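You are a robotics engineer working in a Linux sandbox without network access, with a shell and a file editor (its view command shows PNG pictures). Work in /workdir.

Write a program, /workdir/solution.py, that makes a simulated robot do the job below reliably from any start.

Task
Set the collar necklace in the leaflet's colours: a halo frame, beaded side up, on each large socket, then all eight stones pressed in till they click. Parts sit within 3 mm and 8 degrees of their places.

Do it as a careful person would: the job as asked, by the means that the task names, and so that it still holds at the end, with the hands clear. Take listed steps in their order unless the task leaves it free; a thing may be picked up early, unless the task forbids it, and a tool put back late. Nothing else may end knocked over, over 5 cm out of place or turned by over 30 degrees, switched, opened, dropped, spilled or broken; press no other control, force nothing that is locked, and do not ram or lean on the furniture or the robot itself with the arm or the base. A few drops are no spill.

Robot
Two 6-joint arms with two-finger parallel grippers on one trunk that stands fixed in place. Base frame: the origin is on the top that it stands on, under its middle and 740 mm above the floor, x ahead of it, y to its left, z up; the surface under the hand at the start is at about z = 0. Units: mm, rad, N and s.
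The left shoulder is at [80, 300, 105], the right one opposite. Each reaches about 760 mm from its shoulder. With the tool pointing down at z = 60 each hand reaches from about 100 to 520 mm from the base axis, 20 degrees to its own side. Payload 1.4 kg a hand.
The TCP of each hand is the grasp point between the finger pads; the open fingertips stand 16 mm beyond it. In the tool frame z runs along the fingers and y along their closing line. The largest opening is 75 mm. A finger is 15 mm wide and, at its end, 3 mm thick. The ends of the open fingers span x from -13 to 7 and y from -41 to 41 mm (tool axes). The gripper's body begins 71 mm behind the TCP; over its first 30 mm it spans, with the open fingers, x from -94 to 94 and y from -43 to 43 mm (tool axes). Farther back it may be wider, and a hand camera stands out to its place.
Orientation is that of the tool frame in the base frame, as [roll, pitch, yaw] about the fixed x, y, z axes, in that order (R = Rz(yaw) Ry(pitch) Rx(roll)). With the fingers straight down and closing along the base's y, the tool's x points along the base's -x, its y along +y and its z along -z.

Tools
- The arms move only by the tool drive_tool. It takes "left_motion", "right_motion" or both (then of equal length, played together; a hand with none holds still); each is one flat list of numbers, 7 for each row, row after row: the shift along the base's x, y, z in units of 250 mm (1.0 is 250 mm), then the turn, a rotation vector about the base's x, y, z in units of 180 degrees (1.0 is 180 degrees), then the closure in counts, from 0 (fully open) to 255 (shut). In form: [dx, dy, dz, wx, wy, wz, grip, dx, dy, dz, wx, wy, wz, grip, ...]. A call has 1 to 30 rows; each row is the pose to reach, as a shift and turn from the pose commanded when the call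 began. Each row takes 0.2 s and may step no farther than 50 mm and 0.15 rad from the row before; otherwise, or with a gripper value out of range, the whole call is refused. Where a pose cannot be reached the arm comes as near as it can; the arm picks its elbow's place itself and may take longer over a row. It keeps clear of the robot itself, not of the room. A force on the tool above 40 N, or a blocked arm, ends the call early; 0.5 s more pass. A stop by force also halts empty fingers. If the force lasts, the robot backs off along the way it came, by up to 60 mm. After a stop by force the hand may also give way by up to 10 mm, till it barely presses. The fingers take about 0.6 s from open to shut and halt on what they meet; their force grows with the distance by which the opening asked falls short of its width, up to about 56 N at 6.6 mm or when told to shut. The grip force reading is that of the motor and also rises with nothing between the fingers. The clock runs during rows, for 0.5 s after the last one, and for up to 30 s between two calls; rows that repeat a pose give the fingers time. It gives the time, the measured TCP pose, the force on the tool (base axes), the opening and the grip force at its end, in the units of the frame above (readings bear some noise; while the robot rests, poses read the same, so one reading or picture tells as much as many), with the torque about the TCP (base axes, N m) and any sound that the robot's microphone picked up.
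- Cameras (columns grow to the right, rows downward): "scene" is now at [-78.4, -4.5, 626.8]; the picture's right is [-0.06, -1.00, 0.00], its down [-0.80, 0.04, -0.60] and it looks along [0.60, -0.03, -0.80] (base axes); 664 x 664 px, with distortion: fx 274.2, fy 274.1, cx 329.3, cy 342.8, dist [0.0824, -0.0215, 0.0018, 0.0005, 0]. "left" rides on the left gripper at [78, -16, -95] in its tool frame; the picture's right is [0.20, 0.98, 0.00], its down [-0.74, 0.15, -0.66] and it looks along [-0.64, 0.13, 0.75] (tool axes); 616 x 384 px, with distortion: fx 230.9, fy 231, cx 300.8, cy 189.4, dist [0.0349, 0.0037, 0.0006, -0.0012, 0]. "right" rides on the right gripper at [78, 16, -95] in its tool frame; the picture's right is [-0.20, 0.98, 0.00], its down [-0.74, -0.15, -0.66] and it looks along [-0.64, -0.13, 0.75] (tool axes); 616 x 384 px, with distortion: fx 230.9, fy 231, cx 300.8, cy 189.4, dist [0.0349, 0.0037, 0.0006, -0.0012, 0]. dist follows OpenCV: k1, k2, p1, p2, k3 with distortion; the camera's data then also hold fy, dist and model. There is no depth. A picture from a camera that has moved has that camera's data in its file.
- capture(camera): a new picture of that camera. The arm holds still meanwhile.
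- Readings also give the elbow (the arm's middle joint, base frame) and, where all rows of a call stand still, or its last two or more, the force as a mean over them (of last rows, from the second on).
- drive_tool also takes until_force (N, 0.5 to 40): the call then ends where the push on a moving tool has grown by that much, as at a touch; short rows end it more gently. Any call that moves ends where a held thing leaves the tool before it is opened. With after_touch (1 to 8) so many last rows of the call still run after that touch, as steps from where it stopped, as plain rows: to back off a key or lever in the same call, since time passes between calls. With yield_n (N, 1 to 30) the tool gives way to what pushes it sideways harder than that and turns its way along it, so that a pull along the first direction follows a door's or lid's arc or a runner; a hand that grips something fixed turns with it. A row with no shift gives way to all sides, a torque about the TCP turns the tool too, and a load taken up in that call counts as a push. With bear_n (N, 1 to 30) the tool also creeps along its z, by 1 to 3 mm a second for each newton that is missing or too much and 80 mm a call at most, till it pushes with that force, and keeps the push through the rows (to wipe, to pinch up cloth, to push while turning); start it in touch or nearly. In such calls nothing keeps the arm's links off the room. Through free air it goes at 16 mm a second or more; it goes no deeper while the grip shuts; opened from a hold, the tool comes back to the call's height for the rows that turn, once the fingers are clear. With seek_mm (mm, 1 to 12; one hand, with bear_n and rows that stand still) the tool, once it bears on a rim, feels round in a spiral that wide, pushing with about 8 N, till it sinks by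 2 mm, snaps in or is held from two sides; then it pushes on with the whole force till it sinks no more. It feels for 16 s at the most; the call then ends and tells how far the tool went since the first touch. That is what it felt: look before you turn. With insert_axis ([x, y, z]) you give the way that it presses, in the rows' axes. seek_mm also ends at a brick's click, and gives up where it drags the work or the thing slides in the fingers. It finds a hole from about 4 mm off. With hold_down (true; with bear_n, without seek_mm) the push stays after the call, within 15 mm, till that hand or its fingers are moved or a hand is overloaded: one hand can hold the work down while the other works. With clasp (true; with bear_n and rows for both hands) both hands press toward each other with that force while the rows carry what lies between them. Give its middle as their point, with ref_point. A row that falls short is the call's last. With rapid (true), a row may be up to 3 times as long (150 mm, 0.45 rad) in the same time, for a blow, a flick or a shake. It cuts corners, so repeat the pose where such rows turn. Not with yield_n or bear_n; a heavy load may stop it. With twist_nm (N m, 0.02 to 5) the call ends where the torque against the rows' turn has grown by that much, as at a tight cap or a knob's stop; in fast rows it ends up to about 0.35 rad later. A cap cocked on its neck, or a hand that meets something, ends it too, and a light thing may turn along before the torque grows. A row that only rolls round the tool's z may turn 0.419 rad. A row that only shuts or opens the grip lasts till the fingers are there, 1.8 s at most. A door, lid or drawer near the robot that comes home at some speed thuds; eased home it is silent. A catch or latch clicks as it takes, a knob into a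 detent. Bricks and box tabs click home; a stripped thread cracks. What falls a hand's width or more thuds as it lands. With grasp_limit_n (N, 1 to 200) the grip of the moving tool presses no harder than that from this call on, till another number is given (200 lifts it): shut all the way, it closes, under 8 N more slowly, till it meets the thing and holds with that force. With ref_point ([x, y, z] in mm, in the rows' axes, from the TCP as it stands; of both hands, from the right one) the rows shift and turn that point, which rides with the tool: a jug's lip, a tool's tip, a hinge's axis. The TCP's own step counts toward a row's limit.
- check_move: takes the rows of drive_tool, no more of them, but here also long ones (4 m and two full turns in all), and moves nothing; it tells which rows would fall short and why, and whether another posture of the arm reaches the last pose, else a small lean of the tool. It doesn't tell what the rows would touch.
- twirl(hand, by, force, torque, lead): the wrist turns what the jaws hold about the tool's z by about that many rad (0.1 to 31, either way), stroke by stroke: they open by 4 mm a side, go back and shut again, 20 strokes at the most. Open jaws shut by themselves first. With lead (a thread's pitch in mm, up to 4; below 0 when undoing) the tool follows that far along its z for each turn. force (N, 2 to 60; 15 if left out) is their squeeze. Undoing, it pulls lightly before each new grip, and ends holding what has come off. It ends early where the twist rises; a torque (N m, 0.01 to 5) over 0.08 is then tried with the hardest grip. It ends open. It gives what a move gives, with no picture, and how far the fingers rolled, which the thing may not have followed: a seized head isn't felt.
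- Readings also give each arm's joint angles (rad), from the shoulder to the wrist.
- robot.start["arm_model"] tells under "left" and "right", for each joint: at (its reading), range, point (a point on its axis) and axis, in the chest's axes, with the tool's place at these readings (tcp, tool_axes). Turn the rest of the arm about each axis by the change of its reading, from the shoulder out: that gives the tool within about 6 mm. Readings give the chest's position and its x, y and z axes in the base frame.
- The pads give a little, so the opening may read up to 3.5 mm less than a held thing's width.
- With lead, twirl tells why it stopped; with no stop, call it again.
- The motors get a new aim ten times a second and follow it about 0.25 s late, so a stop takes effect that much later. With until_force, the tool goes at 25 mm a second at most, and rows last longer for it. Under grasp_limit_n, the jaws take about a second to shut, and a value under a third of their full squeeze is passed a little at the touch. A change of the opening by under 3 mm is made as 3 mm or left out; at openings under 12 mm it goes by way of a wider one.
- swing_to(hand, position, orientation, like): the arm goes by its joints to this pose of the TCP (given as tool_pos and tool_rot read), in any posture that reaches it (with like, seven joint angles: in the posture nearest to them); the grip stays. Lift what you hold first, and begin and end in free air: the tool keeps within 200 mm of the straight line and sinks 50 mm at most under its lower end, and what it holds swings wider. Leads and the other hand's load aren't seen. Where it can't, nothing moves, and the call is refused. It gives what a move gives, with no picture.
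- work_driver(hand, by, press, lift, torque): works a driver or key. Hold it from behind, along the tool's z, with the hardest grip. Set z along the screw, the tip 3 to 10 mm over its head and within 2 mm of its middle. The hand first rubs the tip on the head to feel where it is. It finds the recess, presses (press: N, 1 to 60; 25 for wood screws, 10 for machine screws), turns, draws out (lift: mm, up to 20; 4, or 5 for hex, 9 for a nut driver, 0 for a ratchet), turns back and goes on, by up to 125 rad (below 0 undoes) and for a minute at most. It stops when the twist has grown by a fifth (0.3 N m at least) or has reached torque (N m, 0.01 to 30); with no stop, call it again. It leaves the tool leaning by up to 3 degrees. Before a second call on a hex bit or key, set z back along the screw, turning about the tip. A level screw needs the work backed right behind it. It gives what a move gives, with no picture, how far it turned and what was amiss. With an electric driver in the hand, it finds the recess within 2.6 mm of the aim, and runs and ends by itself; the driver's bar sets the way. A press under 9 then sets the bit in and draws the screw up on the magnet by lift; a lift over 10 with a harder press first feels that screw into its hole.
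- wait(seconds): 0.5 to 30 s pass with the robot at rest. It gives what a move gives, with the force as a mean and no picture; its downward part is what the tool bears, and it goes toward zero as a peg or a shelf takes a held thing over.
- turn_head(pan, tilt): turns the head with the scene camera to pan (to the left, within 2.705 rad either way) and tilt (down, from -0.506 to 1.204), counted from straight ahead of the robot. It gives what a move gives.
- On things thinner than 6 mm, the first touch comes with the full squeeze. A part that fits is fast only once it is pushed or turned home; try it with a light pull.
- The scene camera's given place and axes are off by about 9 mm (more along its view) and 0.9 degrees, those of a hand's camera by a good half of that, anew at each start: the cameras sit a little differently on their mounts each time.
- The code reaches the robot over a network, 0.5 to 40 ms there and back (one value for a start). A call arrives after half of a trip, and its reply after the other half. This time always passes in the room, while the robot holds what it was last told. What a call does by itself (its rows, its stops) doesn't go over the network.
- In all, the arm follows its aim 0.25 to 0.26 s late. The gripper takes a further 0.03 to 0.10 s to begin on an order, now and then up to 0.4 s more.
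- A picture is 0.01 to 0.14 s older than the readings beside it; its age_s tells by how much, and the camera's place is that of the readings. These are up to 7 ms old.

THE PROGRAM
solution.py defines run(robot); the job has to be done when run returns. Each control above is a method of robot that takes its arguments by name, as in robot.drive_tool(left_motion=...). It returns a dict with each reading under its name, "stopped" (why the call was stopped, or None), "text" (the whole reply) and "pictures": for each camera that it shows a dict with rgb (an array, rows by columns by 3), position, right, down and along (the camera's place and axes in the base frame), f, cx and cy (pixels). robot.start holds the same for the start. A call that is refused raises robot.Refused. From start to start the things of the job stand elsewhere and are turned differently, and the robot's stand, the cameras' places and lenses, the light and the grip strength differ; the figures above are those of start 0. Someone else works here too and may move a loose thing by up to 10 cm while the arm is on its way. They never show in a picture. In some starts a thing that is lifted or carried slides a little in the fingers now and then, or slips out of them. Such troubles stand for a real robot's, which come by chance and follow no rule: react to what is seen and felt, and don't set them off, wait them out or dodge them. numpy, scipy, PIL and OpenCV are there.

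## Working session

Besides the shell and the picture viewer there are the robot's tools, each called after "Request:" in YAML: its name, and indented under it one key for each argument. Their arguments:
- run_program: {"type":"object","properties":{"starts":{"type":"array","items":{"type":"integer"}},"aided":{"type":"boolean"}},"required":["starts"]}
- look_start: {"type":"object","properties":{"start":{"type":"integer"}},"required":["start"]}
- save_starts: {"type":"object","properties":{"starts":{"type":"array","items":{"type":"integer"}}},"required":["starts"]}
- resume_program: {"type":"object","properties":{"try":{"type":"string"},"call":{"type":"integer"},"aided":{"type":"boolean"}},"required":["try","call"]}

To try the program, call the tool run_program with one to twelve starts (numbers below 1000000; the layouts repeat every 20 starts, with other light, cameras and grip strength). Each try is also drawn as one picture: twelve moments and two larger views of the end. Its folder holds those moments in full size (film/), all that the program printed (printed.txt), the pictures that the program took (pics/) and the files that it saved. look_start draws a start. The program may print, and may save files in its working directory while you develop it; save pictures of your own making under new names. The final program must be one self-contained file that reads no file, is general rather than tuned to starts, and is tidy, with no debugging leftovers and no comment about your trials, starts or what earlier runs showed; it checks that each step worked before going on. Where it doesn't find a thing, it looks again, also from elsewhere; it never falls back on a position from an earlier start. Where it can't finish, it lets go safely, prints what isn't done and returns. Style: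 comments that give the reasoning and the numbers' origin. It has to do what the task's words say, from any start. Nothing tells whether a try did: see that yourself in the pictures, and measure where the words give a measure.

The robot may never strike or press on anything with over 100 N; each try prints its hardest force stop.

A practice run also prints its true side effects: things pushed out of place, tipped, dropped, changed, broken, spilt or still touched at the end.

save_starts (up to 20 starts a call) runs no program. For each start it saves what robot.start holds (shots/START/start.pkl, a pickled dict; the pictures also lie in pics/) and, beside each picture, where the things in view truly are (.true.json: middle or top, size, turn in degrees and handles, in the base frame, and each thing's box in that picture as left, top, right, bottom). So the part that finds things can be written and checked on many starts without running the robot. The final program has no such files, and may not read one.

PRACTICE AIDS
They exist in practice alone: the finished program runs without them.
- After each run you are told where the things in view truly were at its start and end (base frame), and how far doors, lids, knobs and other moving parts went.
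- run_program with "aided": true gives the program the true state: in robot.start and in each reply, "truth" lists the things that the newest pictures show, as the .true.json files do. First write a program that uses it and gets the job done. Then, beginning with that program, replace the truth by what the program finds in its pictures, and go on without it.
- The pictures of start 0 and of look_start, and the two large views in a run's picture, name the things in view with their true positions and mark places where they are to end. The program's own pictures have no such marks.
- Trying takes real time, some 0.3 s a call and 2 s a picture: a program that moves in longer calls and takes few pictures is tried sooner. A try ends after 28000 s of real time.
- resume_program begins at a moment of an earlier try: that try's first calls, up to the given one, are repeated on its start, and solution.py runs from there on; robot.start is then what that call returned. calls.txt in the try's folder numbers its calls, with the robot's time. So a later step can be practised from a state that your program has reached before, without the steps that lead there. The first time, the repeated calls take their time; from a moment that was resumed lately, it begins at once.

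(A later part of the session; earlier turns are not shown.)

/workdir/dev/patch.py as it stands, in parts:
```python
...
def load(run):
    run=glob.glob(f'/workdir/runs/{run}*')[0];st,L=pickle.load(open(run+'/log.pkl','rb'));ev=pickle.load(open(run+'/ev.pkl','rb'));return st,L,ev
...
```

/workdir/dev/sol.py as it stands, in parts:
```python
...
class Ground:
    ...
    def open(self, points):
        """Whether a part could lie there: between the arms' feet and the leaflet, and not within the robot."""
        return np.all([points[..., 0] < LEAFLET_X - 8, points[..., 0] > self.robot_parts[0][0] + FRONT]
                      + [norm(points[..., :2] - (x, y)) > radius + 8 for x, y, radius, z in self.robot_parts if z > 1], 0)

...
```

```bash
cd /workdir && cat src/60_bench.py src/50_ground.py
```

```text
# ----------------------------------------------------- looking and travelling

CARRY_Z = 38.0            # fingertips in transit: a held stone clears one on the rim by 7 mm and can't fall far
YAWS = np.arange(-180, 180, 15) * DEG


def raised(T, z):
    """T lifted till its fingertips are at least at z."""
    return shifted(T, max(z - apply(T, TIP)[2], 0) * UP)


class Bench:
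    """Both arms and what is known of the things before them."""

    def __init__(self, robot):
        self.robot = robot
        # Till the board is found, take it to lie straight ahead; that does for parking the arms.
        self.board, self.collar = flat_pose(320, 0, 0), np.r_[COLLAR_ON_BOARD, 0]
        self.lost = True                    # whether the board has to be found before anything else
        self.arms = [Arm(robot, side, self.board) for side in ("left", "right")]
        self.out = list(self.arms)          # the arms that aren't parked
        self.loose = []                     # the parts that are still to be set
        self.frames, self.stones = {}, {}   # the colours that are set, by socket
        self.clicked = {}                   # whether it clicked, for each socket that a stone was left in
        self.held = None                    # the part in a hand, in that tool's frame
        self.last_seen = None               # the place of the part that is being worked on
        self.attempt = None                 # the arm and the goal of the last travel
        self.failures = []                  # the attempts that ended in a setback
        self.refuted = []                   # the places where a closer look or a grip has found no stone
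        self.rng = np.random.default_rng(0)

    @property
    def parts(self):
        """All parts that lie or sit somewhere."""
        return (self.loose + [self.seated(k, FRAME, colour) for k, colour in self.frames.items()]
                + [self.seated(k, LARGE if k < 5 else MINI, colour) for k, colour in self.stones.items()])

    def seated(self, k, shape, colour):
        foot = PLATE_Z if shape is FRAME else SOCKET_Z - CLICK_DEPTH
        return Part(shape, colour, np.r_[self.socket(k)[:2], foot + shape.foot], UP)

    def socket(self, k):
        return apply(flat_pose(*self.collar), SOCKETS[k])

    def ground(self, without=None):
        # The head's mast stands at the base's origin; each arm's foot on a flush plate 200 mm long.
        *feet, mast = self.pillars[:, :2]
        robot_parts = [(*mast, 55, 700)] + [(*foot, 52, 150) for foot in feet]
        robot_parts += [(*foot + y * self.board[1, :2], 48, 0.5) for foot in feet for y in (-68, 68)]
        return Ground(self.collar, robot_parts, [p for p in self.parts if p is not without])

    def look(self, arm):
        """Take a picture with a hand's camera, and place it, the arm and the collar by it."""
        view = arm.capture()
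        for other in self.arms:
            other.hide(view, *((2, 46) if other is arm else ()))
        parts = self.parts + ([self.held.moved(arm.tool)] if self.held else [])
        view.hidden = [(p.middle, p.shape.radius + (0 if p.shape is FRAME else 1.5)) for p in parts if not on_post(p)]
        collar = locate(arm, view, self.collar, (1, 1, DEG))
        if collar is not None:
            self.collar = collar
        event('view',T=view.T,side=arm.side,mount=arm.mount,opening=arm.opening,collar=self.collar,placed=view.placed,tag=getattr(self,'tag',''),held=self.held and vars(self.held)|{'shape':self.held.shape.name})  #dbg
        return view

    def overview(self):
        """Park the arms and find board and collar with the head's camera; gives its view."""
        for arm in list(self.out):
            self.park(arm)
        pan, tilt = self.robot.start["head pan, tilt"]
        for turn in ((0, 0), (0.12, 0), (-0.12, 0.05), (0, -0.12)):
            if any(turn):
                self.robot.turn_head(pan=pan + turn[0], tilt=min(tilt + turn[1], 1.2))
            found = find_board(self.robot.capture(camera="scene")["pictures"]["scene"])
            if found:
                break
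        else:
            raise Trouble("the head's camera doesn't show the board with the collar")
        board, view, collar = found
        shift = gap(board, self.board)
        if self.lost or norm(shift[:3]) + 300 * abs(shift[5]) > 10:
            self.board, self.loose, self.lost = board, [], False
            for arm in self.arms:
                arm.forget(board)
        if norm((collar - self.collar) * [1, 1, 100]) > 3:
            self.collar = collar
        for arm in self.arms:
            arm.hide(view)
        return view

    @property
    def pillars(self):
        """Where the arms' feet and the head's mast stand."""
        return np.array([arm.foot for arm in self.arms] + [np.linalg.inv(self.board)[:3, 3]])

    def cramp(self, arm, T):
        """How far the hand comes into the zones round the pillars where the robot may hold it back."""
        hand = apply(T, np.r_[arm.body, [TIP]])[:, None]
        return ([125, 125, 135] - norm((hand - self.pillars)[..., :2])).max()

    def strain(self, arm, T, clearance=46):
        """The cost of a pose for an arm: near its limits or the robot, stretched out or across the other's side."""
        ahead, across = apply(self.board, T[:3, 3])[:2] * [1, -1 if arm.side == "left" else 1]
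        # The hands stay in front of the line through the arms' feet.
        q = arm.solve(T) if ahead > FRONT and across < 260 and norm(T[:2, 3] - arm.foot[:2]) < 620 else None
        # Folded by more than 148 degrees, the arm comes near itself; by less than 35, its wrist lags behind the order.
        if q is None or arm.room(q) < 2 * DEG or q[2] > 148 * DEG or arm.clearance(q) < clearance:
            return np.inf
        return (max(1 - arm.room(q) / (12 * DEG), 0) + 2 * max(q[2] - 2.0, 0) + 0.25 * abs(q[5])
                + max(across, 0) / 150 + max(across - 150, 0) / 40
                + max(46 * DEG - q[2], 0) / (4 * DEG) + max(self.cramp(arm, T) - 20, 0) / 50
                + max(75 - arm.clearance(q), 0) / 25)

    def reachable(self, arm, T, opening):
        """Whether the robot lets a hand come down to a pose, with 4 mm to spare towards itself."""
        reach = norm(T[:3, 3] - arm.foot)
        if self.cramp(arm, T) < 0 and all(reach < norm(T[:3, 3] - other.foot) + 200 for other in self.arms):
            return True
        inward = unit(min((self.pillars - T[:3, 3]) * [1, 1, 0], key=norm))
        goals = placed(down(0), self.hub(arm, 90)), raised(T, 60), shifted(T, 4 * inward)
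        path = [arm.solve(goal) for goal in goals]
        if any(q is None for q in path):
            return False
        if not self.held and abs(arm.opening - opening) > 4:
            # The robot judges by the fingers as they are.
            self.lift(arm)
            arm.set_fingers(opening)
        path = [(arm.q + path[0]) / 2, path[0], (path[0] + path[1]) / 2, *path[1:]]
        while len(path) in arm.held_back(path):
            # It may be the other arm that is in the way.
            others = [other for other in self.out if other is not arm]
            if not others:
                return False
            self.park(others[0])
        return True

    def room_cost(self, ground, arm, T, opening):
        """The cost of a pose to look from. A picture isn't worth coming near the arm itself."""
        cost = ground.crowding(arm, T, 0, opening)
        return cost if np.isinf(cost) else cost + self.strain(arm, T, 65)

    def grudge(self, arm, T):
        """The cost of a pose like those that have failed: within 40 mm across and 25 degrees."""
        return sum(max(3 - 5 * norm((T - failed)[:3, :3].ravel()), 0) for which, failed in self.failures
                   if which is arm and norm((T - failed)[:2, 3]) < 40)

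    def cheapest(self, options, extra):
        """Of (cost, (arm, pose, opening, ...)) pairs, the cheapest in reach once the slow extra(*option) is added.

        After setbacks the costs are shaken a little, so that nothing is tried again just as it was.
        """
        best, shake = (np.inf, None), 0.3 * min(len(self.failures), 4)
        options = [(cost + shake * self.rng.random(), option) for cost, option in options]
        for cost, option in sorted(options, key=lambda pair: pair[0]):
            if cost >= best[0]:
                break
            cost += self.grudge(*option[:2]) + extra(*option)
            if cost < best[0] and self.reachable(*option[:3]):
                best = cost, option
        return best

    def hub(self, arm, z):
        """A place in the open, ahead of an arm and towards the robot's middle."""
        return arm.foot + 290 * unit([1, -0.5 if arm.side == "left" else 0.5, 0]) @ self.board[:3, :3] + z * UP

    def park(self, arm):
        """Draw an arm back beside its own foot, out of the other's way and the head camera's."""
        out = 1 if arm.side == "left" else -1
        goal = np.linalg.inv(self.board) @ placed(down(0.2 * out, -25 * DEG), arm.pivots[0] * [1, 1, 0]
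                                                  + [185, 35 * out, 125])
        self.sweep(arm, goal, 20)
        self.out.remove(arm)

    def travel(self, arm, goal, opening=None):
        """Bring a hand to goal. Only one arm at a time is out over the board."""
        for other in list(self.out):
            if other is not arm:
                self.park(other)
        self.out, self.attempt = [arm], (arm, goal)
        self.sweep(arm, goal, opening)

    def lift(self, arm, pace=9.0):
        height = CARRY_Z - apply(arm.tool, TIP)[2]
        if height > 6:
            arm.rise(height, pace)

    def sweep(self, arm, goal, opening=None, pace=30.0):
        """Lift the hand, take it round whatever is in the way, and let it down to goal."""
        self.lift(arm)
        ground, here, over = self.ground(), arm.tool, raised(goal, CARRY_Z)
        hub = self.hub(arm, max(55, min(apply(here, TIP)[2], apply(over, TIP)[2])))
        halfway = placed(here[:3, :3], apply(over, TIP)), placed(over[:3, :3], apply(here, TIP))
        away, back = (shifted(T, 90 * self.board[0, :3]) for T in (here, over))
        out, home = (shifted(T, 70 * unit((T[:3, 3] - arm.foot) * [1, 1, 0])) for T in (here, over))
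        best = np.inf, None
        for via in ([], halfway[:1], halfway[1:], [away, back], [placed(down(0), hub)],
                    [placed(here[:3, :3], hub), placed(over[:3, :3], hub)], [away, placed(down(0), hub), back],
                    [out, placed(down(0), hub), home], [raised(here, 100), raised(over, 100)]):
            path = arm.route(list(via) + [over], pace)
            if path:
                poses = [arm.true(q)[0] for q in path]
                points = np.array([apply(T, np.r_[arm.body, [TIP]]) for T in poses])
                tight = min(map(arm.clearance, path))
                depth = max(min(max(ground.depth(points, 8), (62 - tight) / 5), 3), ground.depth(points, 3), 48 - tight)
                if depth < 4 and max(self.cramp(arm, T) for T in poses) > 0:
                    depth = 4 if arm.held_back(path[::-(len(path) // 30 + 1)][::-1]) else depth
                best = min(best, (depth, path), key=lambda pair: pair[0])
                if depth < 0:
                    break
        note('travel',arm.side,apply(goal,TIP),'depth',best[0],len(via))  #dbg
        if best[0] > 6:
            raise Trouble(f"the {arm.side} hand finds no free way")
        arm.follow(best[1], opening)
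        if over[2, 3] > goal[2, 3] + 0.5:
            arm.move(goal)

    def viewpoint(self, point, arms, height, slant, earlier):
        """An arm, a pose and an opening with which its camera sees point well: at that slant, from a new side."""
        ground, options = self.ground(), []
        # The camera sees best a little behind the fingertips; if need be it looks between them.
        stances = (0, 0.45 * height - 5, 20), (1.0, -25, 75), (1.7, -65, 75), (2.5, -110, 75)
        for arm, yaw, lean, (cost, ahead, opening) in product(arms, YAWS, (0, -15, -30, 20), stances):
            T = placed(down(yaw, lean * DEG), np.r_[point[:2], height] + ahead * heading(yaw))
            sight = unit(apply(T, arm.mount[:3, 3]) - point)
            cost += sum(2.5 * max(1 - norm(sight - unit(v.eye - point)) / 0.75, 0) for v in earlier)
            cost += abs(tilt_of(sight) - slant) / (30 * DEG) + self.blindness(point, yaw) + 0.6 * (arm not in self.out)
            options.append((cost, (arm, T, opening)))
        return self.cheapest(options, partial(self.room_cost, ground))[1]

    def blindness(self, point, yaw):
        """The cost of looking from point away from the collar, whose edges place a picture best."""
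        away = point[:2] - self.collar[:2]
        return 0.5 * (1 + heading(yaw)[:2] @ unit(away)) * min(norm(away) / 150, 1)

    def views_of(self, point, count, height, slant=25 * DEG, arms=None, earlier=()):
        """Up to count new views of point, each from another side, with the fingertips at that height."""
        views = []
        for _ in range(count):
            found = self.viewpoint(point, arms or self.arms, height, slant, [*earlier, *views])
            if found:
                self.travel(*found)
                views.append(self.look(found[0]))
        return views


# ------------------------------------------------------- room for the hands

FRONT = 60.0              # how far ahead of the head's mast the arms' feet stand


class Ground:
    """A height map of everything that a hand could touch, in cells of 1 mm."""
    LOW, CELLS = np.array([-480.0, -640.0]), (860, 1280)

    def __init__(self, collar, robot_parts, parts=()):
        xs, ys = (low + np.arange(count) for low, count in zip(self.LOW, self.CELLS))
        beyond = np.maximum(np.abs(xs)[:, None] - BOARD_HALF[0], np.abs(ys) - BOARD_HALF[1])
        self.z = np.where(beyond > 0, 0, np.where(beyond > -RIM_WIDTH, RIM_Z, BOARD_Z)).astype(np.float32)
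        self.z += np.maximum(xs - LEAFLET_X + 4, 0)[:, None] / np.tan(LEAFLET_LEAN)
        lying = flat_pose(*collar)
        cells = np.round(collar[:2] - self.LOW).astype(int) + np.mgrid[-135:136, -135:136].reshape(2, -1).T
        cells = cells[on_collar((cells + self.LOW - collar[:2]) @ lying[:2, :2])]
        self.z[tuple(cells.T)] = np.maximum(self.z[tuple(cells.T)], PLATE_Z)
        self.flat = self.z.copy()
        discs = [(*p[:2], 4.5, SOCKET_Z) for p in apply(lying, SOCKETS)]
        discs += [(*p, POST_R, POST_Z) for p in POSTS] + [(x, y, r, HOLDER_Z) for x, y, r, _ in HOLDERS]
        discs += [(*p.centre[:2], p.shape.radius, p.top) for p in parts] + robot_parts
        self.robot_parts = robot_parts
        for x, y, radius, z in discs:
            rows, columns = (np.flatnonzero(np.abs(d) <= radius) for d in (xs - x, ys - y))
            inside = np.hypot(xs[rows, None] - x, ys[columns] - y) <= radius
            self.z[np.ix_(rows, columns)] = np.maximum(self.z[np.ix_(rows, columns)], z * inside)
        self.wide = {0: self.z}

    def height(self, points, margin=0, layer=None):
        """The highest thing within margin of each point."""
        if margin not in self.wide:
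            disc = cv2.getStructuringElement(cv2.MORPH_ELLIPSE, (2 * margin + 1,) * 2)
            self.wide[margin] = cv2.dilate(self.z, disc)
        cell = np.clip(np.round(np.asarray(points)[..., :2] - self.LOW), 0, np.array(self.CELLS) - 1).astype(int)
        return (self.wide[margin] if layer is None else layer)[cell[..., 0], cell[..., 1]]

    def support(self, points):
        """The height of the table, the board or the collar's plate."""
        return self.height(points, layer=self.flat)

    def open(self, points):
        """Whether a part could lie there: between the arms' feet and the leaflet, and not within the robot."""
        return np.all([points[..., 0] < LEAFLET_X - 8, points[..., 0] > self.robot_parts[0][0] + FRONT]
                      + [norm(points[..., :2] - (x, y)) > radius + 8 for x, y, radius, z in self.robot_parts if z > 1], 0)

    def edges(self):
        """Points on all that the map knows to show an edge, the ruler at the near rim and the leaflet's foot."""
        marked = (cv2.morphologyEx(self.z, cv2.MORPH_GRADIENT, np.ones((2, 2))) > 1.9) | (self.z > self.flat)
        marked &= self.z < 40
        x, y = (-self.LOW).astype(int)
        marked[x - 137:x - 131, y - 240:y + 240] = marked[x + int(LEAFLET_X) - 5:x + int(LEAFLET_X) + 5] = True
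        top, foot = (way(self.z, np.ones((3, 3)))[marked] for way in (cv2.dilate, cv2.erode))
        return np.concatenate([np.c_[np.argwhere(marked) + self.LOW, z] for z in (top, (top + foot) / 2, foot)])

    def depth(self, points, margin=0):
        return (self.height(points, margin) - points[..., 2]).max()

    def crowding(self, arm, T, shut, opening):
        """The cost of a pose for a hand that opens between two widths; infinite where it would hit."""
        # The hand's lean is good to about a degree, which is 2 mm at its body.
        body = apply(T, arm.body)
        if self.depth(body, 6) > -3:
            return np.inf
        fingers = apply(T, finger_cloud(shut, opening))
        depths = np.array([self.depth(fingers, margin) for margin in (0, 1, 2, 4)])
        if depths[0] > 1.2:
            return np.inf
        return np.clip(depths - 0.3, 0, 1.5) @ [3.0, 2.0, 1.0, 0.3] + 0.2 * np.clip(self.depth(body, 12) + 9, 0, 10)


@lru_cache(maxsize=None)
def finger_cloud(shut, opening):
    """Points on both fingers as they move between two widths. They widen away from the camera."""
    points = []
    for z in np.r_[16.5, 14.4, 12, 9, 6:-58:-5]:
        far = np.interp(z, (-57, 14.4, 16.5), (-100, -6.4, -5.5))
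        thick = np.interp(z, (-57, -35, -11, 16.5), (25, 17.5, 7.6, 3.0))
        xs, ys = np.linspace(far, 6.2, 7), np.linspace(shut / 2, opening / 2 + thick, 4)
        points.append(np.stack(np.broadcast_arrays(xs[:, None], np.r_[ys, -ys], z), -1).reshape(-1, 3))
    return np.concatenate(points)
```

```bash
cd /workdir && cat src/70_stock.py; cat dev/why.py; cat dev/tru.py
```

```text
# ------------------------------------------------------------- taking stock

KIT = Counter({FRAME: 5, LARGE: 5, MINI: 3})


def grid_points(xs, ys):
    return np.array([(x, y, 10.0) for x in xs for y in ys])


class Stock(Bench):
    """Finding the parts."""

    @property
    def missing(self):
        return KIT - Counter(part.shape for part in self.parts)

    def survey(self, points):
        """Views from close above that show each point's surroundings twice."""
        views = []
        for arm in sorted(self.arms, key=lambda arm: arm not in self.out):
            mine = [p for p in points if min(self.arms, key=lambda a: norm(a.foot - p)) is arm]
            if mine and arm.untaught:
                # The arm's readings are still centimetres off; the collar is the landmark to begin on.
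                views += self.views_of(self.socket(2), 2, 65, arms=[arm])
                if arm.untaught:
                    continue
            while mine:
                point = mine.pop(int(np.argmin(norm(np.array(mine) - arm.tool[:3, 3]))))
                around = point + 25 * heading(np.arange(4) * np.pi / 2)
                earlier = [v for v in views if v.placed and norm(v.eye - point) < 235 and v.sees(around).all()]
                if len(earlier) < 2:
                    views += self.views_of(point, 1, 55, arms=[arm], earlier=earlier)
        return views

    def inspect(self, part):
        """Measure a part afresh from three sides, slantwise to show its tilt; None if there is none at its place."""
        self.tag = 'close'  #dbg
        views, ground = self.views_of(part.middle, 3, CARRY_Z, 40 * DEG), self.ground(without=part)
        if part.shape is FRAME:
            return recognise_frame(views, part.centre, ground)
        stone = recognise_stone(views, part.middle, ground)
        note('inspect',part,part.centre,'->',stone and (str(stone),stone.centre,round(tilt_of(stone.axis)/DEG),round(float(stone.score),2)))  #dbg
        return stone if stone and stone.score > 0.14 and self.vacant(stone, part) else None

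    def vacant(self, part, without=None):
        """Whether a newly found part is neither a known one nor one of the board's white rings."""
        taken = [(p.middle, p.shape.radius) for p in self.parts
                 if p is not without and (p.shape is FRAME) == (part.shape is FRAME)]
        if part.shape is not FRAME and part.colour not in STONES:
            taken += [((x, y, HOLDER_Z - 3), radius) for x, y, radius, _ in HOLDERS]
            taken += [((*post, POST_Z - 3), POST_R + 2) for post in POSTS]
        if part.shape is MINI and part.colour is None and part.score < 0.45:
            # An empty socket looks a little like a small stone's back.
            taken += [(self.socket(k), 5) for k in range(8)]
        return all(norm(part.middle - middle) > radius for middle, radius in taken)

    def search(self, views, low, high):
        """Recognise anew all loose parts between the corners low and high."""
        old = [p for p in self.loose if (p.centre[:2] > low).all() and (p.centre[:2] < high).all()]
        self.loose = [p for p in self.loose if p not in old]
        ground = self.ground()
        likely = [p.centre for p in old if p.shape is FRAME] + [np.r_[post, POST_Z - 0.6] for post in POSTS]
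        likely += [self.seated(k, FRAME, None).centre for k in range(5)]
        for point in likely + [point for _, point in hints(views, ground, low, high)[0][:12]]:
            if self.missing[FRAME] and self.vacant(Part(FRAME, None, point, UP)):
                frame = recognise_frame(views, point, ground)
                if frame and not on_post(frame):
                    frame = self.inspect(frame)
                if frame and self.vacant(frame):
                    self.loose.append(frame)

        ground, doubtful = self.ground(), []
        likely = [p.middle for p in old if p.shape is not FRAME] + [self.socket(k) + 3 * UP for k in self.clicked]
        for point in likely + [point for _, point in hints(views, ground, low, high)[1][:20]]:
            if any(norm(point[:2] - p.middle[:2]) < p.shape.radius + 2
                   for p in self.parts + doubtful if p.shape is not FRAME):
                continue
            stone = recognise_stone(views, point, ground)
            if stone and stone.score > 0.12 and self.vacant(stone):
                close = [v for v in best_views(views, point) if norm(v.eye - point) < 250]
                note('candidate',stone,stone.centre,tilt_of(stone.axis)/DEG,stone.score,len(close))  #dbg
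                known = any(p.colour == stone.colour and norm(p.middle - stone.middle) < 2.5 for p in old)
                if known or stone.colour in STONES and stone.score > 0.3 and len(close) > 1:
                    self.loose.append(stone)
                else:
                    # Few and far views fit anything, so their score says less. What was refuted before waits.
                    stone.score *= (2 + len(close)) / 6 / (1 + sum(norm(p - stone.centre) < 8 for p in self.refuted))
                    doubtful.append(stone)
        missing = self.missing
        for stone in sorted(doubtful, key=lambda stone: -stone.score)[:8]:
            if missing[LARGE] or missing[MINI]:
                found = self.inspect(stone)
                if found is None:
                    self.refuted.append(stone.centre)
                elif missing[found.shape]:
                    # A white stone on the pale collar scores no better than a false find, so keep it but go on.
                    self.loose.append(found)
                    missing[found.shape] -= int(found.score > 0.3)
        note('stock',*[f'{p}{p.centre.round()}{tilt_of(p.axis)/DEG:.0f}' for p in self.loose])  #dbg

    def take_stock(self, near=None):
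        """Look for what is missing: round near, then on the board, then wherever a hand reaches."""
        self.tag = 'survey'  #dbg
        if near is not None:
            views = self.survey(near * [1, 1, 0] + grid_points((-60, 60), (-60, 60)))
            self.search(views + self.views_of(near, 1, 55), near[:2] - 115, near[:2] + 115)
        areas = grid_points((-190, -80, 30, 130), range(-240, 241, 120)), \
            grid_points(range(-300, 141, 110), range(-360, 361, 90))
        for points in areas:
            if self.missing:
                self.tag = 'survey'  #dbg
                scene = self.overview()
                views = self.survey(points[self.ground().open(points)])
                self.search([scene] + views, np.array([-400, -430]), np.array([LEAFLET_X, 430]))

    def pattern(self):
        """The leaflet's colours for frames and stones, once they agree with the parts at hand."""
        panel, ground = apply(LEAFLET, PANEL), self.ground()
        options = [(back / 40 + abs(yaw) / 30 + 0.5 * (arm not in self.out),
                    (arm, placed(down(yaw * DEG, lean * DEG), np.r_[panel[:2], 55] - back * heading(yaw * DEG)), 75))
                   for arm in self.arms for back in (115, 145, 175, 205) for yaw in range(-30, 31, 15)
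                   for lean in (-22, -30)]
        readings, colours = [], None
        for _ in range(4):
            chosen = self.cheapest(options, partial(self.room_cost, ground))[1]
            if chosen is None:
                break
            options = [(cost, o) for cost, o in options if norm(o[1][:3, 3] - chosen[1][:3, 3]) > 20]
            self.travel(*chosen)
            self.tag = 'leaflet'  #dbg
            readings += filter(None, [read_leaflet(self.look(chosen[0]))])
            if not readings:
                continue
            misfits = [{name: sum(r[i][name] for r in readings) for name in names} for i, names in enumerate(readings[0])]
            colours = [min(misfit, key=misfit.get) for misfit in misfits]
            # The parts show their colours better than the print, so each must find a place in the pattern.
            at_hand = [part.colour for part in self.parts if part.colour]
            costs = np.reshape([[misfit.get(name, 1e3) - min(misfit.values()) for misfit in misfits] for name in at_hand],
                               (len(at_hand), len(misfits)))
            rows, places = linear_sum_assignment(costs)
            for row, place in zip(rows, places):
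                if costs[row, place] < 0.2 * len(readings):
                    colours[place] = at_hand[row]
            if costs[rows, places].sum() == 0:
                break
        if colours is None:
            raise Trouble("the leaflet can't be read")
        return colours[:5], colours[5:]
# why.py layout x y [side]: the cheapest rakes and grips, with the keep-out left aside
import sys;sys.path.insert(0,'/workdir/dev')
from world import *
l=int(sys.argv[1]);m=World(l);install(m);found=sol.find_board(m.start['pictures']['scene']);j=sol.Job(m);j.board,_,j.collar=found
for a in j.arms: a.forget(j.board)
j.loose=list(m.parts);p=min(m.parts,key=lambda p:norm(p.centre[:2]-[float(x) for x in sys.argv[2:4]]))
print(p,p.centre,tilt_of(p.axis)/DEG,'base',apply(j.board,p.centre),[round(norm((a.foot-p.centre)[:2])) for a in j.arms])
def ypr(T):
    R=T[:3,:3];roll=np.arcsin(R[2,1]);yaw=np.arctan2(-R[0,1],R[1,1]);return np.round([yaw/DEG,np.arcsin(R[2,0]/np.cos(roll))/DEG,roll/DEG])
def all_(options,extra):
    out=[]
    for c,o in options:
        if c>14 or sys.argv[4:] and o[0].side!=sys.argv[4] or np.isinf(j.strain(*o[:2])): continue
        e=extra(*o)
        if np.isfinite(e): out.append((c+e,c,o))
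    out.sort(key=lambda x:x[0]);print(len(options),len(out))
    for t,c,o in out[:14]: print('%.1f base %.1f strain %.1f cramp %.0f'%(t,c,j.strain(*o[:2]),j.cramp(*o[:2])),o[0].side,ypr(o[1]),apply(o[1],TIP)-p.middle,o[3:] ,(o[0].solve(o[1])/DEG).round())
    return np.inf,None
if __name__=='__main__':
    j.cheapest=all_;j.plan_grip(p,lambda *a:0);j.plan_rake(p)
# tru.py RUN name idx... : true state of things whose name holds `name` at those calls
import sys,glob,pickle
run=glob.glob(f'/workdir/runs/{sys.argv[1]}*')[0];st,L=pickle.load(open(run+'/log.pkl','rb'))
for i in map(int,sys.argv[3:]):
    while i>0 and not L[i-1][2].get('truth'): i-=1
    print(i,*[f"{t['name'].replace(' snap','').replace(' stone','')}{t['centre']}t{t.get('tilt')}z{t.get('foot_top_z')}".replace('.0','').replace(' ','') for t in L[i-1][2]['truth'] if any(w in t['name'] for w in sys.argv[2].split(','))])
```

```bash
cd /workdir && python3 dev/tru.py 038_start299 white 1 30 64 88 98 104 107 113 118 124 126 135 200 400 740 757 910 954 1022 2154 | cut -c1-260; sed -n 1,3p runs/038_start299/calls.txt | cut -c1-200; python3 - <<'E'
import pickle
st,L=pickle.load(open('/workdir/runs/038_start299/log.pkl','rb'))
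print([ (t['name'],t['centre']) for t in st['truth'] if 'board' in t['name'] or 'white' in t['name']])
E
```

```text
1 whitemini[68,100,6]t0z[0,12] whitemini[450,-15,16]t0z[10,22]
30 whitemini[68,100,6]t0z[0,12] whitemini[450,-15,16]t0z[10,22]
64 whitemini[68,100,6]t0z[0,12] whitemini[450,-15,16]t0z[10,22]
88 whitemini[68,100,6]t0z[0,12] whitemini[450,-15,16]t0z[10,22]
98 whitemini[68,100,6]t0z[0,12] whitemini[450,-15,16]t0z[10,22]
104 whitemini[29,50,5]t34z[-5,15] whitemini[450,-15,16]t0z[10,22]
107 whitemini[29,50,5]t34z[-5,15] whitemini[450,-15,16]t0z[10,22]
113 whitemini[29,50,5]t34z[-5,15] whitemini[450,-15,16]t0z[10,22]
118 whitemini[29,50,5]t34z[-5,15] whitemini[450,-15,16]t0z[10,22]
124 whitemini[29,50,5]t34z[-5,15] whitemini[450,-15,16]t0z[10,22]
126 whitemini[29,50,5]t34z[-5,15] whitemini[450,-15,16]t0z[10,22]
135 whitemini[29,50,5]t34z[-5,15] whitemini[450,-15,16]t0z[10,22]
200 whitemini[29,50,5]t34z[-5,15] whitemini[450,-15,16]t0z[10,22]
400 whitemini[29,50,5]t34z[-5,15] whitemini[450,-15,16]t0z[10,22]
740 whitemini[29,50,5]t34z[-5,15] whitemini[307,-142,13]t34z[4,23]
757 whitemini[29,50,5]t34z[-5,15] whitemini[307,-142,13]t34z[4,23]
910 whitemini[29,50,5]t34z[-5,15] whitemini[286,-88,16]t0z[11,22]
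954 whitemini[29,50,5]t34z[-5,15] whitemini[286,-88,16]t0z[11,22]
1022 whitemini[29,50,5]t34z[-5,15] whitemini[286,-88,16]t0z[11,22]
2154 whitemini[29,50,5]t34z[-5,15] whitemini[286,-88,16]t0z[11,22]
1 0.2 s check_move
2 3.6 s drive_tool
3 3.7 s check_move
[('white mini snap', [68.0, 100.0, 6.0]), ('white mini snap', [450.0, -15.0, 16.0]), ('necklace project board', [367.0, -52.0, 9.0])]
```

```bash
cd /workdir && cat src/45_parts.py
```

```text
# ------------------------------------------------------- measuring the parts

@dataclass(frozen=True)
class Shape:
    """A round part. Its origin is the middle of its rim's top face."""
    name: str
    radius: float
    rim: float            # height of the rim that the fingers take
    inner: float          # radius of a stone's dome or a frame's hole
    dome: float           # height over the origin
    foot: float           # depth under the origin: a stone's stud, a frame's underside
    stud: float           # the stud's radius
    rests: tuple          # tilts (degrees) of its axis at which it lies still on level ground

    def hull(self):
        rings = [(self.radius, 0), (self.radius, -self.rim), (0.65 * self.radius, -self.rim),
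                 (self.stud, -self.foot), (0.6 * self.inner, 0.8 * self.dome), (0.2 * self.inner, self.dome)]
        return np.concatenate([r * heading(np.arange(12) * np.pi / 6) + z * UP for r, z in rings])


# A stone rests on its stud, on stud and rim, on its rim or on its dome.
FRAME = Shape("frame", 15.0, 2.4, 6.3, 0.0, 2.4, 0.0, (0,))
LARGE = Shape("large stone", 10.1, 4.7, 8.8, 4.2, 8.9, 2.1, (0, 24, 90, 171))
MINI = Shape("mini stone", 6.55, 4.7, 5.7, 2.9, 8.75, 1.4, (0, 35, 90, 171))

# The kit's colours as log(R / G) and log(B / G), which shade leaves alone.
PALETTE = {"teal": (-1.5, -0.05), "pink": (1.15, 0.7), "purple": (0.6, 1.3), "red": (1.5, 0.15),
           "white": (0.0, 0.0), "gold": (0.27, -1.0), "black": (0.0, 0.05)}
STONES = {"teal": LARGE, "pink": LARGE, "purple": LARGE, "red": MINI}


def chroma(rgb):
    level = np.log(np.maximum(rgb, 0) + 8)
    return level[..., [0, 2]] - level[..., 1:2]


def depth_of(rgb, colour):
    """How far rgb lies from grey towards that colour; under 0 once it is 34 degrees off that hue."""
    c, hue = chroma(rgb), unit(PALETTE[colour])
    return c @ hue - 1.5 * np.abs(c @ [-hue[1], hue[0]])


def likeness(rgb, colour, full=None):
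    """1 where rgb has that colour to 2/3 of its full depth, falling to 0 at a fifth of it."""
    return np.clip(depth_of(rgb, colour) / (full or norm(PALETTE[colour])) * 2.2 - 0.45, 0, 1)


@dataclass(eq=False)
class Part:
    shape: Shape
    colour: str           # None while a stone lies on its face
    centre: np.ndarray
    axis: np.ndarray
    score: float = 0.0

    def moved(self, T):
        return replace(self, centre=apply(T, self.centre), axis=T[:3, :3] @ self.axis)

    @property
    def middle(self):
        """The middle of the rim, where the fingers take it."""
        return self.centre - self.shape.rim / 2 * self.axis

    @property
    def foot(self):
        return self.centre - self.shape.foot * self.axis

    @property
    def across(self):
        return np.linalg.svd(self.axis[None])[2][1:]

    @property
    def hull(self):
        return self.centre + self.shape.hull() @ np.r_[self.across, [self.axis]]

    @property
    def top(self):
        return self.hull[:, 2].max()

    def rested(self, tilt, floor):
        """The part as it would rest on floor with that tilt."""
        axis = np.sin(tilt) * unit(self.axis * [1, 1, 0] + 1e-9) + np.cos(tilt) * UP
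        part = replace(self, centre=self.middle + self.shape.rim / 2 * axis, axis=axis)
        part.centre[2] += floor - part.hull[:, 2].min()
        return part

    def __str__(self):
        return f"{self.colour or 'overturned'} {self.shape.name}"


class Patch:
    """What a view shows round a point, squarely and in mm, ready to score outlines on."""
    HALF, PITCH = 24.0, 0.3

    def __init__(self, view, middle):
        self.eye, self.range = view.eye, norm(middle - view.eye)
        self.ahead = unit(middle - view.eye)
        side = unit(np.cross(self.ahead, view.T[:3, 1]))
        self.plane = np.array([side, np.cross(self.ahead, side)])
        span = np.arange(-self.HALF, self.HALF, self.PITCH)
        uv = view.project(middle + np.stack(np.meshgrid(span, span), -1) @ self.plane)
        self.rgb = np.maximum(view.sample(uv, how=cv2.INTER_CUBIC), 0)
        self.clear = view.sample(uv, view.clear, cv2.INTER_NEAREST).astype(np.float32)
        self.pixel = self.range / view.focal[0]          # mm
        self.maps = {}

    def soften(self, image, width):
        return cv2.GaussianBlur(image.astype(np.float32), (0, 0), max(width, 0.05) / self.PITCH)

    def tint(self, colour):
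        """The share of that colour in each pixel.

        Shade and sheen take up to half of a dome's colour, so it is judged by the deepest that the
        patch's middle shows. Blur mixes evenly, so the edge lies at half of the level next to it.
        """
        middle = self.rgb[55:-55, 55:-55]
        like = likeness(self.rgb, colour, max(np.percentile(depth_of(middle, colour), 75), 0.4 * norm(PALETTE[colour])))
        own = (self.rgb * like[..., None] ** 3).sum((0, 1)) / ((like ** 3).sum() + 1e-3)
        channel = own - own.mean()
        share = self.rgb @ channel - np.abs(self.rgb @ np.cross(channel, unit([1, 1, 1])))
        share = np.maximum(share / (channel @ channel + 100), 0)
        near = cv2.getStructuringElement(cv2.MORPH_ELLIPSE, (11, 11))
        share /= np.maximum(self.soften(cv2.dilate(share, near), 0.6), 0.35)
        return np.minimum(share, 1) * self.soften(cv2.dilate(like, np.ones((9, 9))), 0.3)

    def slopes(self, colour, blur):
        """The picture's gradient tensor, the gradient of its likeness to colour, and where it is clear."""
        if (colour, blur) not in self.maps:
            gx, gy = np.gradient(self.soften(np.log(self.rgb + 12), 0.4 * self.pixel),
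                                 self.PITCH / self.pixel, axis=(1, 0))
            tensor = np.stack([gx * gx, gx * gy, gy * gy], -1).mean(2)
            # Faint and glaring edges should count alike: 4 % a pixel gives half of the full score.
            peak = self.soften(cv2.dilate(tensor[..., 0] + tensor[..., 2], np.ones((7, 7))), 0.6)
            tensor = self.soften(tensor / (peak + 0.04 ** 2)[..., None], blur)
            width = np.hypot(blur, 0.6 * self.pixel)
            like = self.soften(self.tint(colour), np.hypot(blur, 0.3 * self.pixel)) if colour else 0 * self.clear
            fall = np.gradient(-2.5 * width * like, self.PITCH, axis=(1, 0))
            self.maps[colour, blur] = tensor, np.dstack([*fall, self.clear]).astype(np.float32)
        return self.maps[colour, blur]

    def shifts(self, doubt):
        """The two likeliest shifts that show in this picture, for a place with that doubt along each axis."""
        spread = self.plane * np.square(doubt)
        return np.linalg.solve(np.linalg.cholesky(spread @ self.plane.T), spread)

    def spot(self, points):
        """The patch's cells that show points."""
        sight = points - self.eye
        where = sight @ self.plane.T * self.range / (sight @ self.ahead)[..., None]
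        return ((where + self.HALF) / self.PITCH).astype(np.float32).reshape(1, -1, 2)

    def colours(self, points):
        cells = self.spot(points)
        return cv2.remap(self.rgb, cells, None, cv2.INTER_LINEAR)[0][
            cv2.remap(self.clear, cells, None, cv2.INTER_NEAREST)[0] > 0]

    def blotch(self, point):
        """How much darker than its surroundings the darkest place within 2 mm of point is."""
        level = np.log(self.rgb.mean(2) + 12)
        dark = self.soften(level, 1.2) - self.soften(level, 0.35 * self.pixel)
        dark = cv2.dilate(dark * self.clear, cv2.getStructuringElement(cv2.MORPH_ELLIPSE, (13, 13)))
        return cv2.remap(dark, self.spot(point), None, cv2.INTER_LINEAR)[0, 0]

    def outline(self, shape, coloured, centres, axes, count=20):
        """For many poses at once: the part's rings as points, normals and visible lengths.

        The rings are the dome's (or hole's) edge, the rim's upper and lower edge, and the stud.
        Each shows as an ellipse, drawn with y along the part's axis.
        """
        sight = centres - self.eye
        scale = self.range / (sight @ self.ahead)
        cos = -(axes * unit(sight)).sum(1)[:, None]
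        sin, flat = np.sqrt(np.maximum(1 - cos ** 2, 0)), np.abs(cos)
        ey = unit((axes + cos * unit(sight)) @ self.plane.T + 1e-6)
        ex = ey[:, ::-1] * [1, -1]
        angle = (np.arange(count) + 0.5) * 2 * np.pi / count
        c, s = np.cos(angle), np.sin(angle)
        above, upper = cos > 0, s > 0
        bulge = np.hypot(shape.inner * cos, shape.dome * sin)
        rings = [(shape.inner, np.where(upper, bulge, shape.inner * flat), 0),
                 (shape.radius, shape.radius * flat, 0),
                 (shape.radius, shape.radius * flat, -shape.rim * sin),
                 (shape.stud, shape.stud, (1.5 - shape.foot) * sin)]
        x, y, nx, ny = (np.stack(np.broadcast_arrays(*column, cos), 1)[:, :-1] for column in
                        zip(*[(a * c, b * s + shift, b * c, a * s + 1e-6) for a, b, shift in rings]))
        length = np.hypot(nx, ny)

        def within(k, a, b, shift):
            return (x[:, k] / a) ** 2 + ((y[:, k] - shift) / np.maximum(b, 1e-3)) ** 2 < 1

        # A white dome's edge runs into its bezel's, so it counts only where it stands out.
        # The rim mirrors the ground, so its far edge is faint, and it counts only clear of the near one.
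        far = 0.7 * np.minimum(np.abs(ny[:, 1]) / length[:, 1] * shape.rim * sin / (2.5 * self.pixel), 1)
        seen = [above & (coloured or shape is FRAME) | upper & ~within(0, *rings[1]),
                np.where(above, ~(upper & within(1, shape.inner, bulge, 0)), upper * far),
                np.where(above, ~upper * far, 1),
                ~above | ~upper & ~within(3, *rings[2])]
        ex, ey = ex[:, None, None], ey[:, None, None]
        points = (sight @ self.plane.T)[:, None, None] + x[..., None] * ex + y[..., None] * ey
        normals = (nx[..., None] * ex + ny[..., None] * ey) / length[..., None]
        weights = length * np.stack(np.broadcast_arrays(*seen), 1) / (count * shape.radius)
        return points * scale[:, None, None, None], normals, weights

    def score(self, shape, colour, centres, axes, blur=0.0):
        """How well the edges bear out each pose: about 0.7 for each clear ring, under 0 for none."""
        points, normals, weights = self.outline(shape, bool(colour), centres, axes)
        grid = ((points + self.HALF) / self.PITCH).astype(np.float32).reshape(len(centres), -1, 2)
        (xx, xy, yy), (gx, gy, clear) = (
            np.moveaxis(cv2.remap(image, grid, None, cv2.INTER_LINEAR).reshape(*weights.shape, 3), -1, 0)
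            for image in self.slopes(colour, blur))
        nx, ny = np.moveaxis(normals, -1, 0)
        edge = xx * nx * nx + 2 * xy * nx * ny + yy * ny * ny - 0.15
        edge[:, 3] = 2 * ((xx + yy)[:, 3] - 0.2)      # a stud glints in all directions
        if colour:
            edge[:, 0] = 2 * ((gx * nx + gy * ny)[:, 0] - 0.25)
        return (edge * weights * clear).sum((1, 2))


def fit_part(part, patches, shifts, turns=(), ground=None, rounds=12):
    """Refine a part's pose on the patches by drawing ever closer samples round the best ones.

    shifts (mm) and turns (rotation vectors) are the ways in which the pose may be off, each as long
    as its doubt. Given the ground, the part has to rest on it.
    """
    rng = np.random.default_rng(0)
    colour = part.colour if part.colour in STONES else None
    weights = np.array([patch.pixel for patch in patches]) ** -1.0
    weights /= weights.sum()
    ways = np.array([(*shift, 0, 0, 0) for shift in shifts] + [(0, 0, 0, *turn) for turn in turns])
    mean, root = np.zeros(len(ways)), np.eye(len(ways))
    hull = part.hull - part.centre

    def judge(samples, blur):
        twists = samples @ ways
        turned = Rotation.from_rotvec(twists[:, 3:]).as_matrix()
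        axes = turned @ part.axis
        # Turn about the part's middle, whose place the pictures tell best.
        centres = part.centre + twists[:, :3] + (axes - part.axis) * part.shape.rim / 3
        score = sum(w * patch.score(part.shape, colour, centres, axes, blur) for w, patch in zip(weights, patches))
        if ground:
            points = centres[:, None] + hull @ turned.transpose(0, 2, 1)
            sunk = (ground.support(points) - points[..., 2]).max(1)
            afloat = (points[..., 2] - ground.height(points, 1)).min(1)
            score -= 0.06 * np.clip(np.maximum(sunk, afloat) - 0.5, 0, 3)
        return score, centres, axes

    for _ in range(rounds):
        draws = rng.normal(size=(12 * len(ways), len(ways))) @ root.T
        samples = mean + np.r_[draws, -draws]
        blur = 0.9 if norm((root.T @ ways[:, :3]).ravel()) > 2.2 else 0.0
        score = judge(samples, blur)[0] - 0.003 * (samples ** 2).sum(1)
        best = samples[np.argsort(-score)[:3 * len(ways) + 1]]
        # The spread is taken about the old mean, so that it stays wide while the mean still moves.
        root = np.linalg.cholesky(0.7 * (best - mean).T @ (best - mean) / len(best) + 0.1 * root @ root.T)
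        mean = best[:2 * len(ways)].mean(0)
    score, centres, axes = judge(mean[None], 0.0)
    return Part(part.shape, part.colour, centres[0], axes[0], score[0])


def ring_points(part, radii, z=0.0):
    circle = heading(np.arange(24) * np.pi / 12)[:, :2] @ part.across
    return np.concatenate([part.centre + z * part.axis + r * circle for r in radii])


def best_views(views, point, count=4):
    """The nearest views that show point and a good part of its surroundings."""
    around = point + np.r_[[np.zeros(3)], 7 * heading(np.arange(6.0))]
    shown = [v for v in views if v.placed and v.sees(around).sum() >= 6]
    shown.sort(key=lambda v: norm(v.eye - point))
    return [v for v in shown[:count] if norm(v.eye - point) < 1.8 * norm(shown[0].eye - point)]


def on_post(part):
    return part.shape is FRAME and norm(POSTS - part.centre[:2]).min() < 3


def recognise_frame(views, point, ground):
    """The frame near point, if there is one. Gold and black both lack the blue of all that they lie on."""
    views = best_views(views, point)
    if not views:
        return None
    patches = [Patch(v, point) for v in views]
    frame = fit_part(Part(FRAME, "black", point, UP), patches, np.diag([2, 2, 1.5]), 0.15 * LEVEL, ground)
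    # What a level frame rests on tells its height better than the pictures.
    floor = POST_SEAT if on_post(frame) else ground.support(frame.hull).max()
    if on_post(frame) or tilt_of(frame.axis) < 9 * DEG and abs(frame.foot[2] - floor) < 1.8:
        frame = fit_part(frame.rested(0, floor), patches, LEVEL, rounds=7)
    ring, outside = ([p.colours(ring_points(frame, radii)) for p in patches] for radii in ((9, 11, 13), (18, 19)))
    pairs = [(a, b) for a, b in zip(ring, outside) if min(len(a), len(b)) > 20]
    if not pairs:
        return None
    lack = np.median([np.log((np.median(b[:, 2]) + 8) / (np.median(a[:, 2]) + 8)) for a, b in pairs])
    hue = np.median([np.median(chroma(a), 0) for a, _ in pairs], 0)
    frame.colour = min(("gold", "black"), key=lambda name: norm(hue - PALETTE[name]))
    note('frame?',frame.centre,frame.score,lack,hue)  #dbg
    # Glinting gold may have as much blue as the dark mat, but nothing else comes near its hue.
    off = norm(hue - PALETTE[frame.colour])
    return frame if frame.score > 0.12 and off < 0.6 and (lack > 0.15 or frame.colour == "gold" and off < 0.3) else None


def recognise_stone(views, point, ground):
    """The stone that explains the pictures near point best, in any attitude; its score tells how well."""
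    views = best_views(views, point)
    if not views:
        return None
    patches = [Patch(v, point) for v in views]
    disc = point + np.concatenate([r * heading(np.arange(12) * np.pi / 6) for r in (1.5, 3, 4.5, 6)])
    pixels = np.concatenate([p.colours(disc) for p in patches])
    shares = {name: likeness(pixels, name).mean() for name in STONES}
    colour = max(shares, key=shares.get)
    kinds = [(STONES[colour], colour)] if shares[colour] > 0.12 else [(MINI, "white"), (LARGE, None)]

    def checked(stone):
        """Lower the score for what outlines don't tell.

        Dome and back look much alike. But a white dome is smooth (blotches under 5 %), whereas a
        back has no colour, and its stud makes a blotch of 10 % and more.
        """
        faults = []
        for patch in patches:
            if patch.ahead @ stone.axis < -0.5 and stone.colour == "white":
                faults.append(3 * (patch.blotch(stone.centre + 1.5 * stone.axis) - 0.05))
            elif patch.ahead @ stone.axis > 0.6:
                back = patch.colours(ring_points(stone, (3.5, 4.5), -stone.shape.rim))
                faults.append(max(8 * (0.09 - patch.blotch(stone.foot + 2.5 * stone.axis)),
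                                  likeness(back, colour).sum() / max(len(back), 1)))
        stone.score -= max(np.mean(faults or [0]), 0) + 0.3 * (stone.colour is None and stone.axis[2] > 0)
        return stone

    def best(stones, count=1):
        return sorted(stones, key=lambda stone: -stone.score)[:count]

    fits = []
    for shape, name in kinds:
        for tilt, count in ((0, 1), (45, 6), (95, 8), (180, 1))[0 if name else 2:]:
            axes = [rot(heading(a) * tilt * DEG) @ UP for a in np.arange(count) * 2 * np.pi / count]
            guesses = [Part(shape, name, point + 2 * axis, axis) for axis in axes]
            guesses = [fit_part(g, patches, 2.2 * np.eye(3), 0.3 * g.across, ground, 4) for g in guesses]
            fits += [checked(fit_part(g, patches, np.eye(3), 0.2 * g.across, ground, 9))
                     for g in best(guesses, 2 if name else 1)]
    # On level ground the way in which a stone can rest tells its height and tilt better than the pictures.
    rests = []
    for free in best(fits, 3):
        for floor in set(ground.support(free.middle + 1.5 * heading(np.arange(6.0)))):
            for tilt in free.shape.rests:
                if abs(tilt * DEG - tilt_of(free.axis)) < 25 * DEG:
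                    stone = checked(fit_part(free.rested(tilt * DEG, floor), patches, LEVEL,
                                             [(0.3 if tilt < 120 else 1.5) * UP], ground, 8))
                    hull = stone.hull
                    if tilt == 0 or (ground.height(hull, 1) < np.maximum(hull[:, 2] - 1, floor + 0.1)).all():
                        rests.append(replace(stone, score=stone.score * (1.1 if 0 < tilt < 60 else 1.25)))

    def likelihood(stone):
        """The score, less a fifth for a slight tilt with nothing to lean on."""
        hull = stone.hull
        free = (ground.height(hull, 2) <= np.maximum(hull[:, 2] - 2, ground.support(hull).min())).all()
        return stone.score * (0.8 if free and stone in fits and stone.axis[2] > 0.5 else 1)

    stone = max(fits + rests, key=likelihood)
    if stone.colour not in STONES:
        # A white dome and a stone's silver back are grey and light, unlike the mat, the table and the robot.
        disc = np.concatenate([r * heading(np.arange(12) * np.pi / 6)[:, :2] for r in (1.5, 2.7, 3.5)])
        body = np.concatenate([p.colours(stone.centre - stone.axis + disc @ p.plane) for p in patches])
        pale = ((norm(chroma(body)) < 0.3) & (body.mean(1) > 50)).sum() / max(len(body), 1)
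        note('pale',pale,np.median(body,0))  #dbg
        stone.score -= max((0.85 if stone.colour and stone.axis[2] > -0.3 else 0.7) - pale, 0)
    if stone.colour == "white" and stone.axis[2] < -0.3:
        stone.colour = None
    return stone


def hints(views, ground, low, high):
    """Places between the corners low and high that may hold a frame or a stone, likeliest first.

    The views are laid over each other at the parts' heights. A frame shows as a ring without blue,
    a stone by its colour, by edges where the board and the collar have none, or as a small pale spot.
    """
    xs, ys = (np.arange(a - 20, b + 20, 1.5) for a, b in zip(low, high))
    grid = np.stack(np.broadcast_arrays(xs[:, None], ys[None], 0.0), -1)
    layers = np.array([3.0, 8.0, 12.0, 16.5, 20.5])
    total, weights = np.zeros((len(layers), *grid.shape[:2], 2)), np.zeros((len(layers), *grid.shape[:2], 1))
    known = ground.edges()
    for view in views:
        if not view.placed:
            continue
        level = np.log(view.rgb + 12)
        slope = np.array(np.gradient(cv2.GaussianBlur(level, (0, 0), 0.7), axis=(0, 1)))
        energy = (slope ** 2).sum(0).mean(2)
        energy /= energy + 0.05 ** 2
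        plain = view.clear.copy()
        uv = np.round(view.project(known)).astype(int)
        uv = uv[((uv >= 0) & (uv < plain.shape[::-1])).all(1)]
        plain[uv[:, 1], uv[:, 0]] = 0
        colour = np.max([likeness(view.rgb, name) for name in STONES], 0)
        marks = np.dstack([energy * cv2.erode(plain, np.ones((5, 5), np.uint8)) + colour,
                           level[..., 2], view.clear]).astype(np.float32)
        for k, z in enumerate(layers):
            seen = view.sample(view.project(grid + z * UP), marks)
            weight = (seen[..., 2:] > 0.99) * (150 / norm(grid + z * UP - view.eye))[..., None] ** 4
            total[k] += weight * seen[..., :2]
            weights[k] += weight
    fused, floor = total / (weights + 1e-9), ground.support(grid)
    radius = norm(np.mgrid[-14:15, -14:15].T) * 1.5
    bare = cv2.erode(np.isin(ground.height(grid), (0, BOARD_Z, RIM_Z)).astype(np.uint8), np.ones((5, 5)))

    def mean(image, inner, outer):
        kernel = (radius >= inner) & (radius < outer)
        return cv2.filter2D(image, -1, kernel / kernel.sum())

    def spots(blue, seen):
        """How much bluer than round about a place is, away from the collar and the board's white rings."""
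        rest = cv2.morphologyEx(np.where(seen, blue, 9), cv2.MORPH_OPEN, (radius < 10).astype(np.uint8))
        return mean(np.clip(blue - rest, 0, 0.9) * seen * bare, 0, 5)

    def peaks(responses, height, least):
        layer = np.abs(layers[:, None, None] - floor - height).argmin(0)
        response = np.take_along_axis(np.array(responses), layer[None], 0)[0] * ground.open(grid)
        cells = np.argwhere((response == cv2.dilate(response, np.ones((9, 9)))) & (response > least))
        found = [(response[i, j], np.array([xs[i], ys[j], floor[i, j] + height])) for i, j in cells]
        return sorted((pair for pair in found if (pair[1][:2] >= low).all() and (pair[1][:2] <= high).all()),
                      key=lambda pair: -pair[0])

    return (peaks([(mean(f[..., 1], 17, 21) - mean(f[..., 1], 8, 14)) * (cv2.erode(w[..., 0], np.ones((29, 29))) > 0)
                   for f, w in zip(fused, weights)], 2.5, 0.15),
            peaks([mean(f[..., 0], 0, 7.5) - 0.5 * mean(f[..., 0], 13, 18) + 0.7 * spots(f[..., 1], w[..., 0] > 0)
                   for f, w in zip(fused, weights)], 7.0, 0.06))
```

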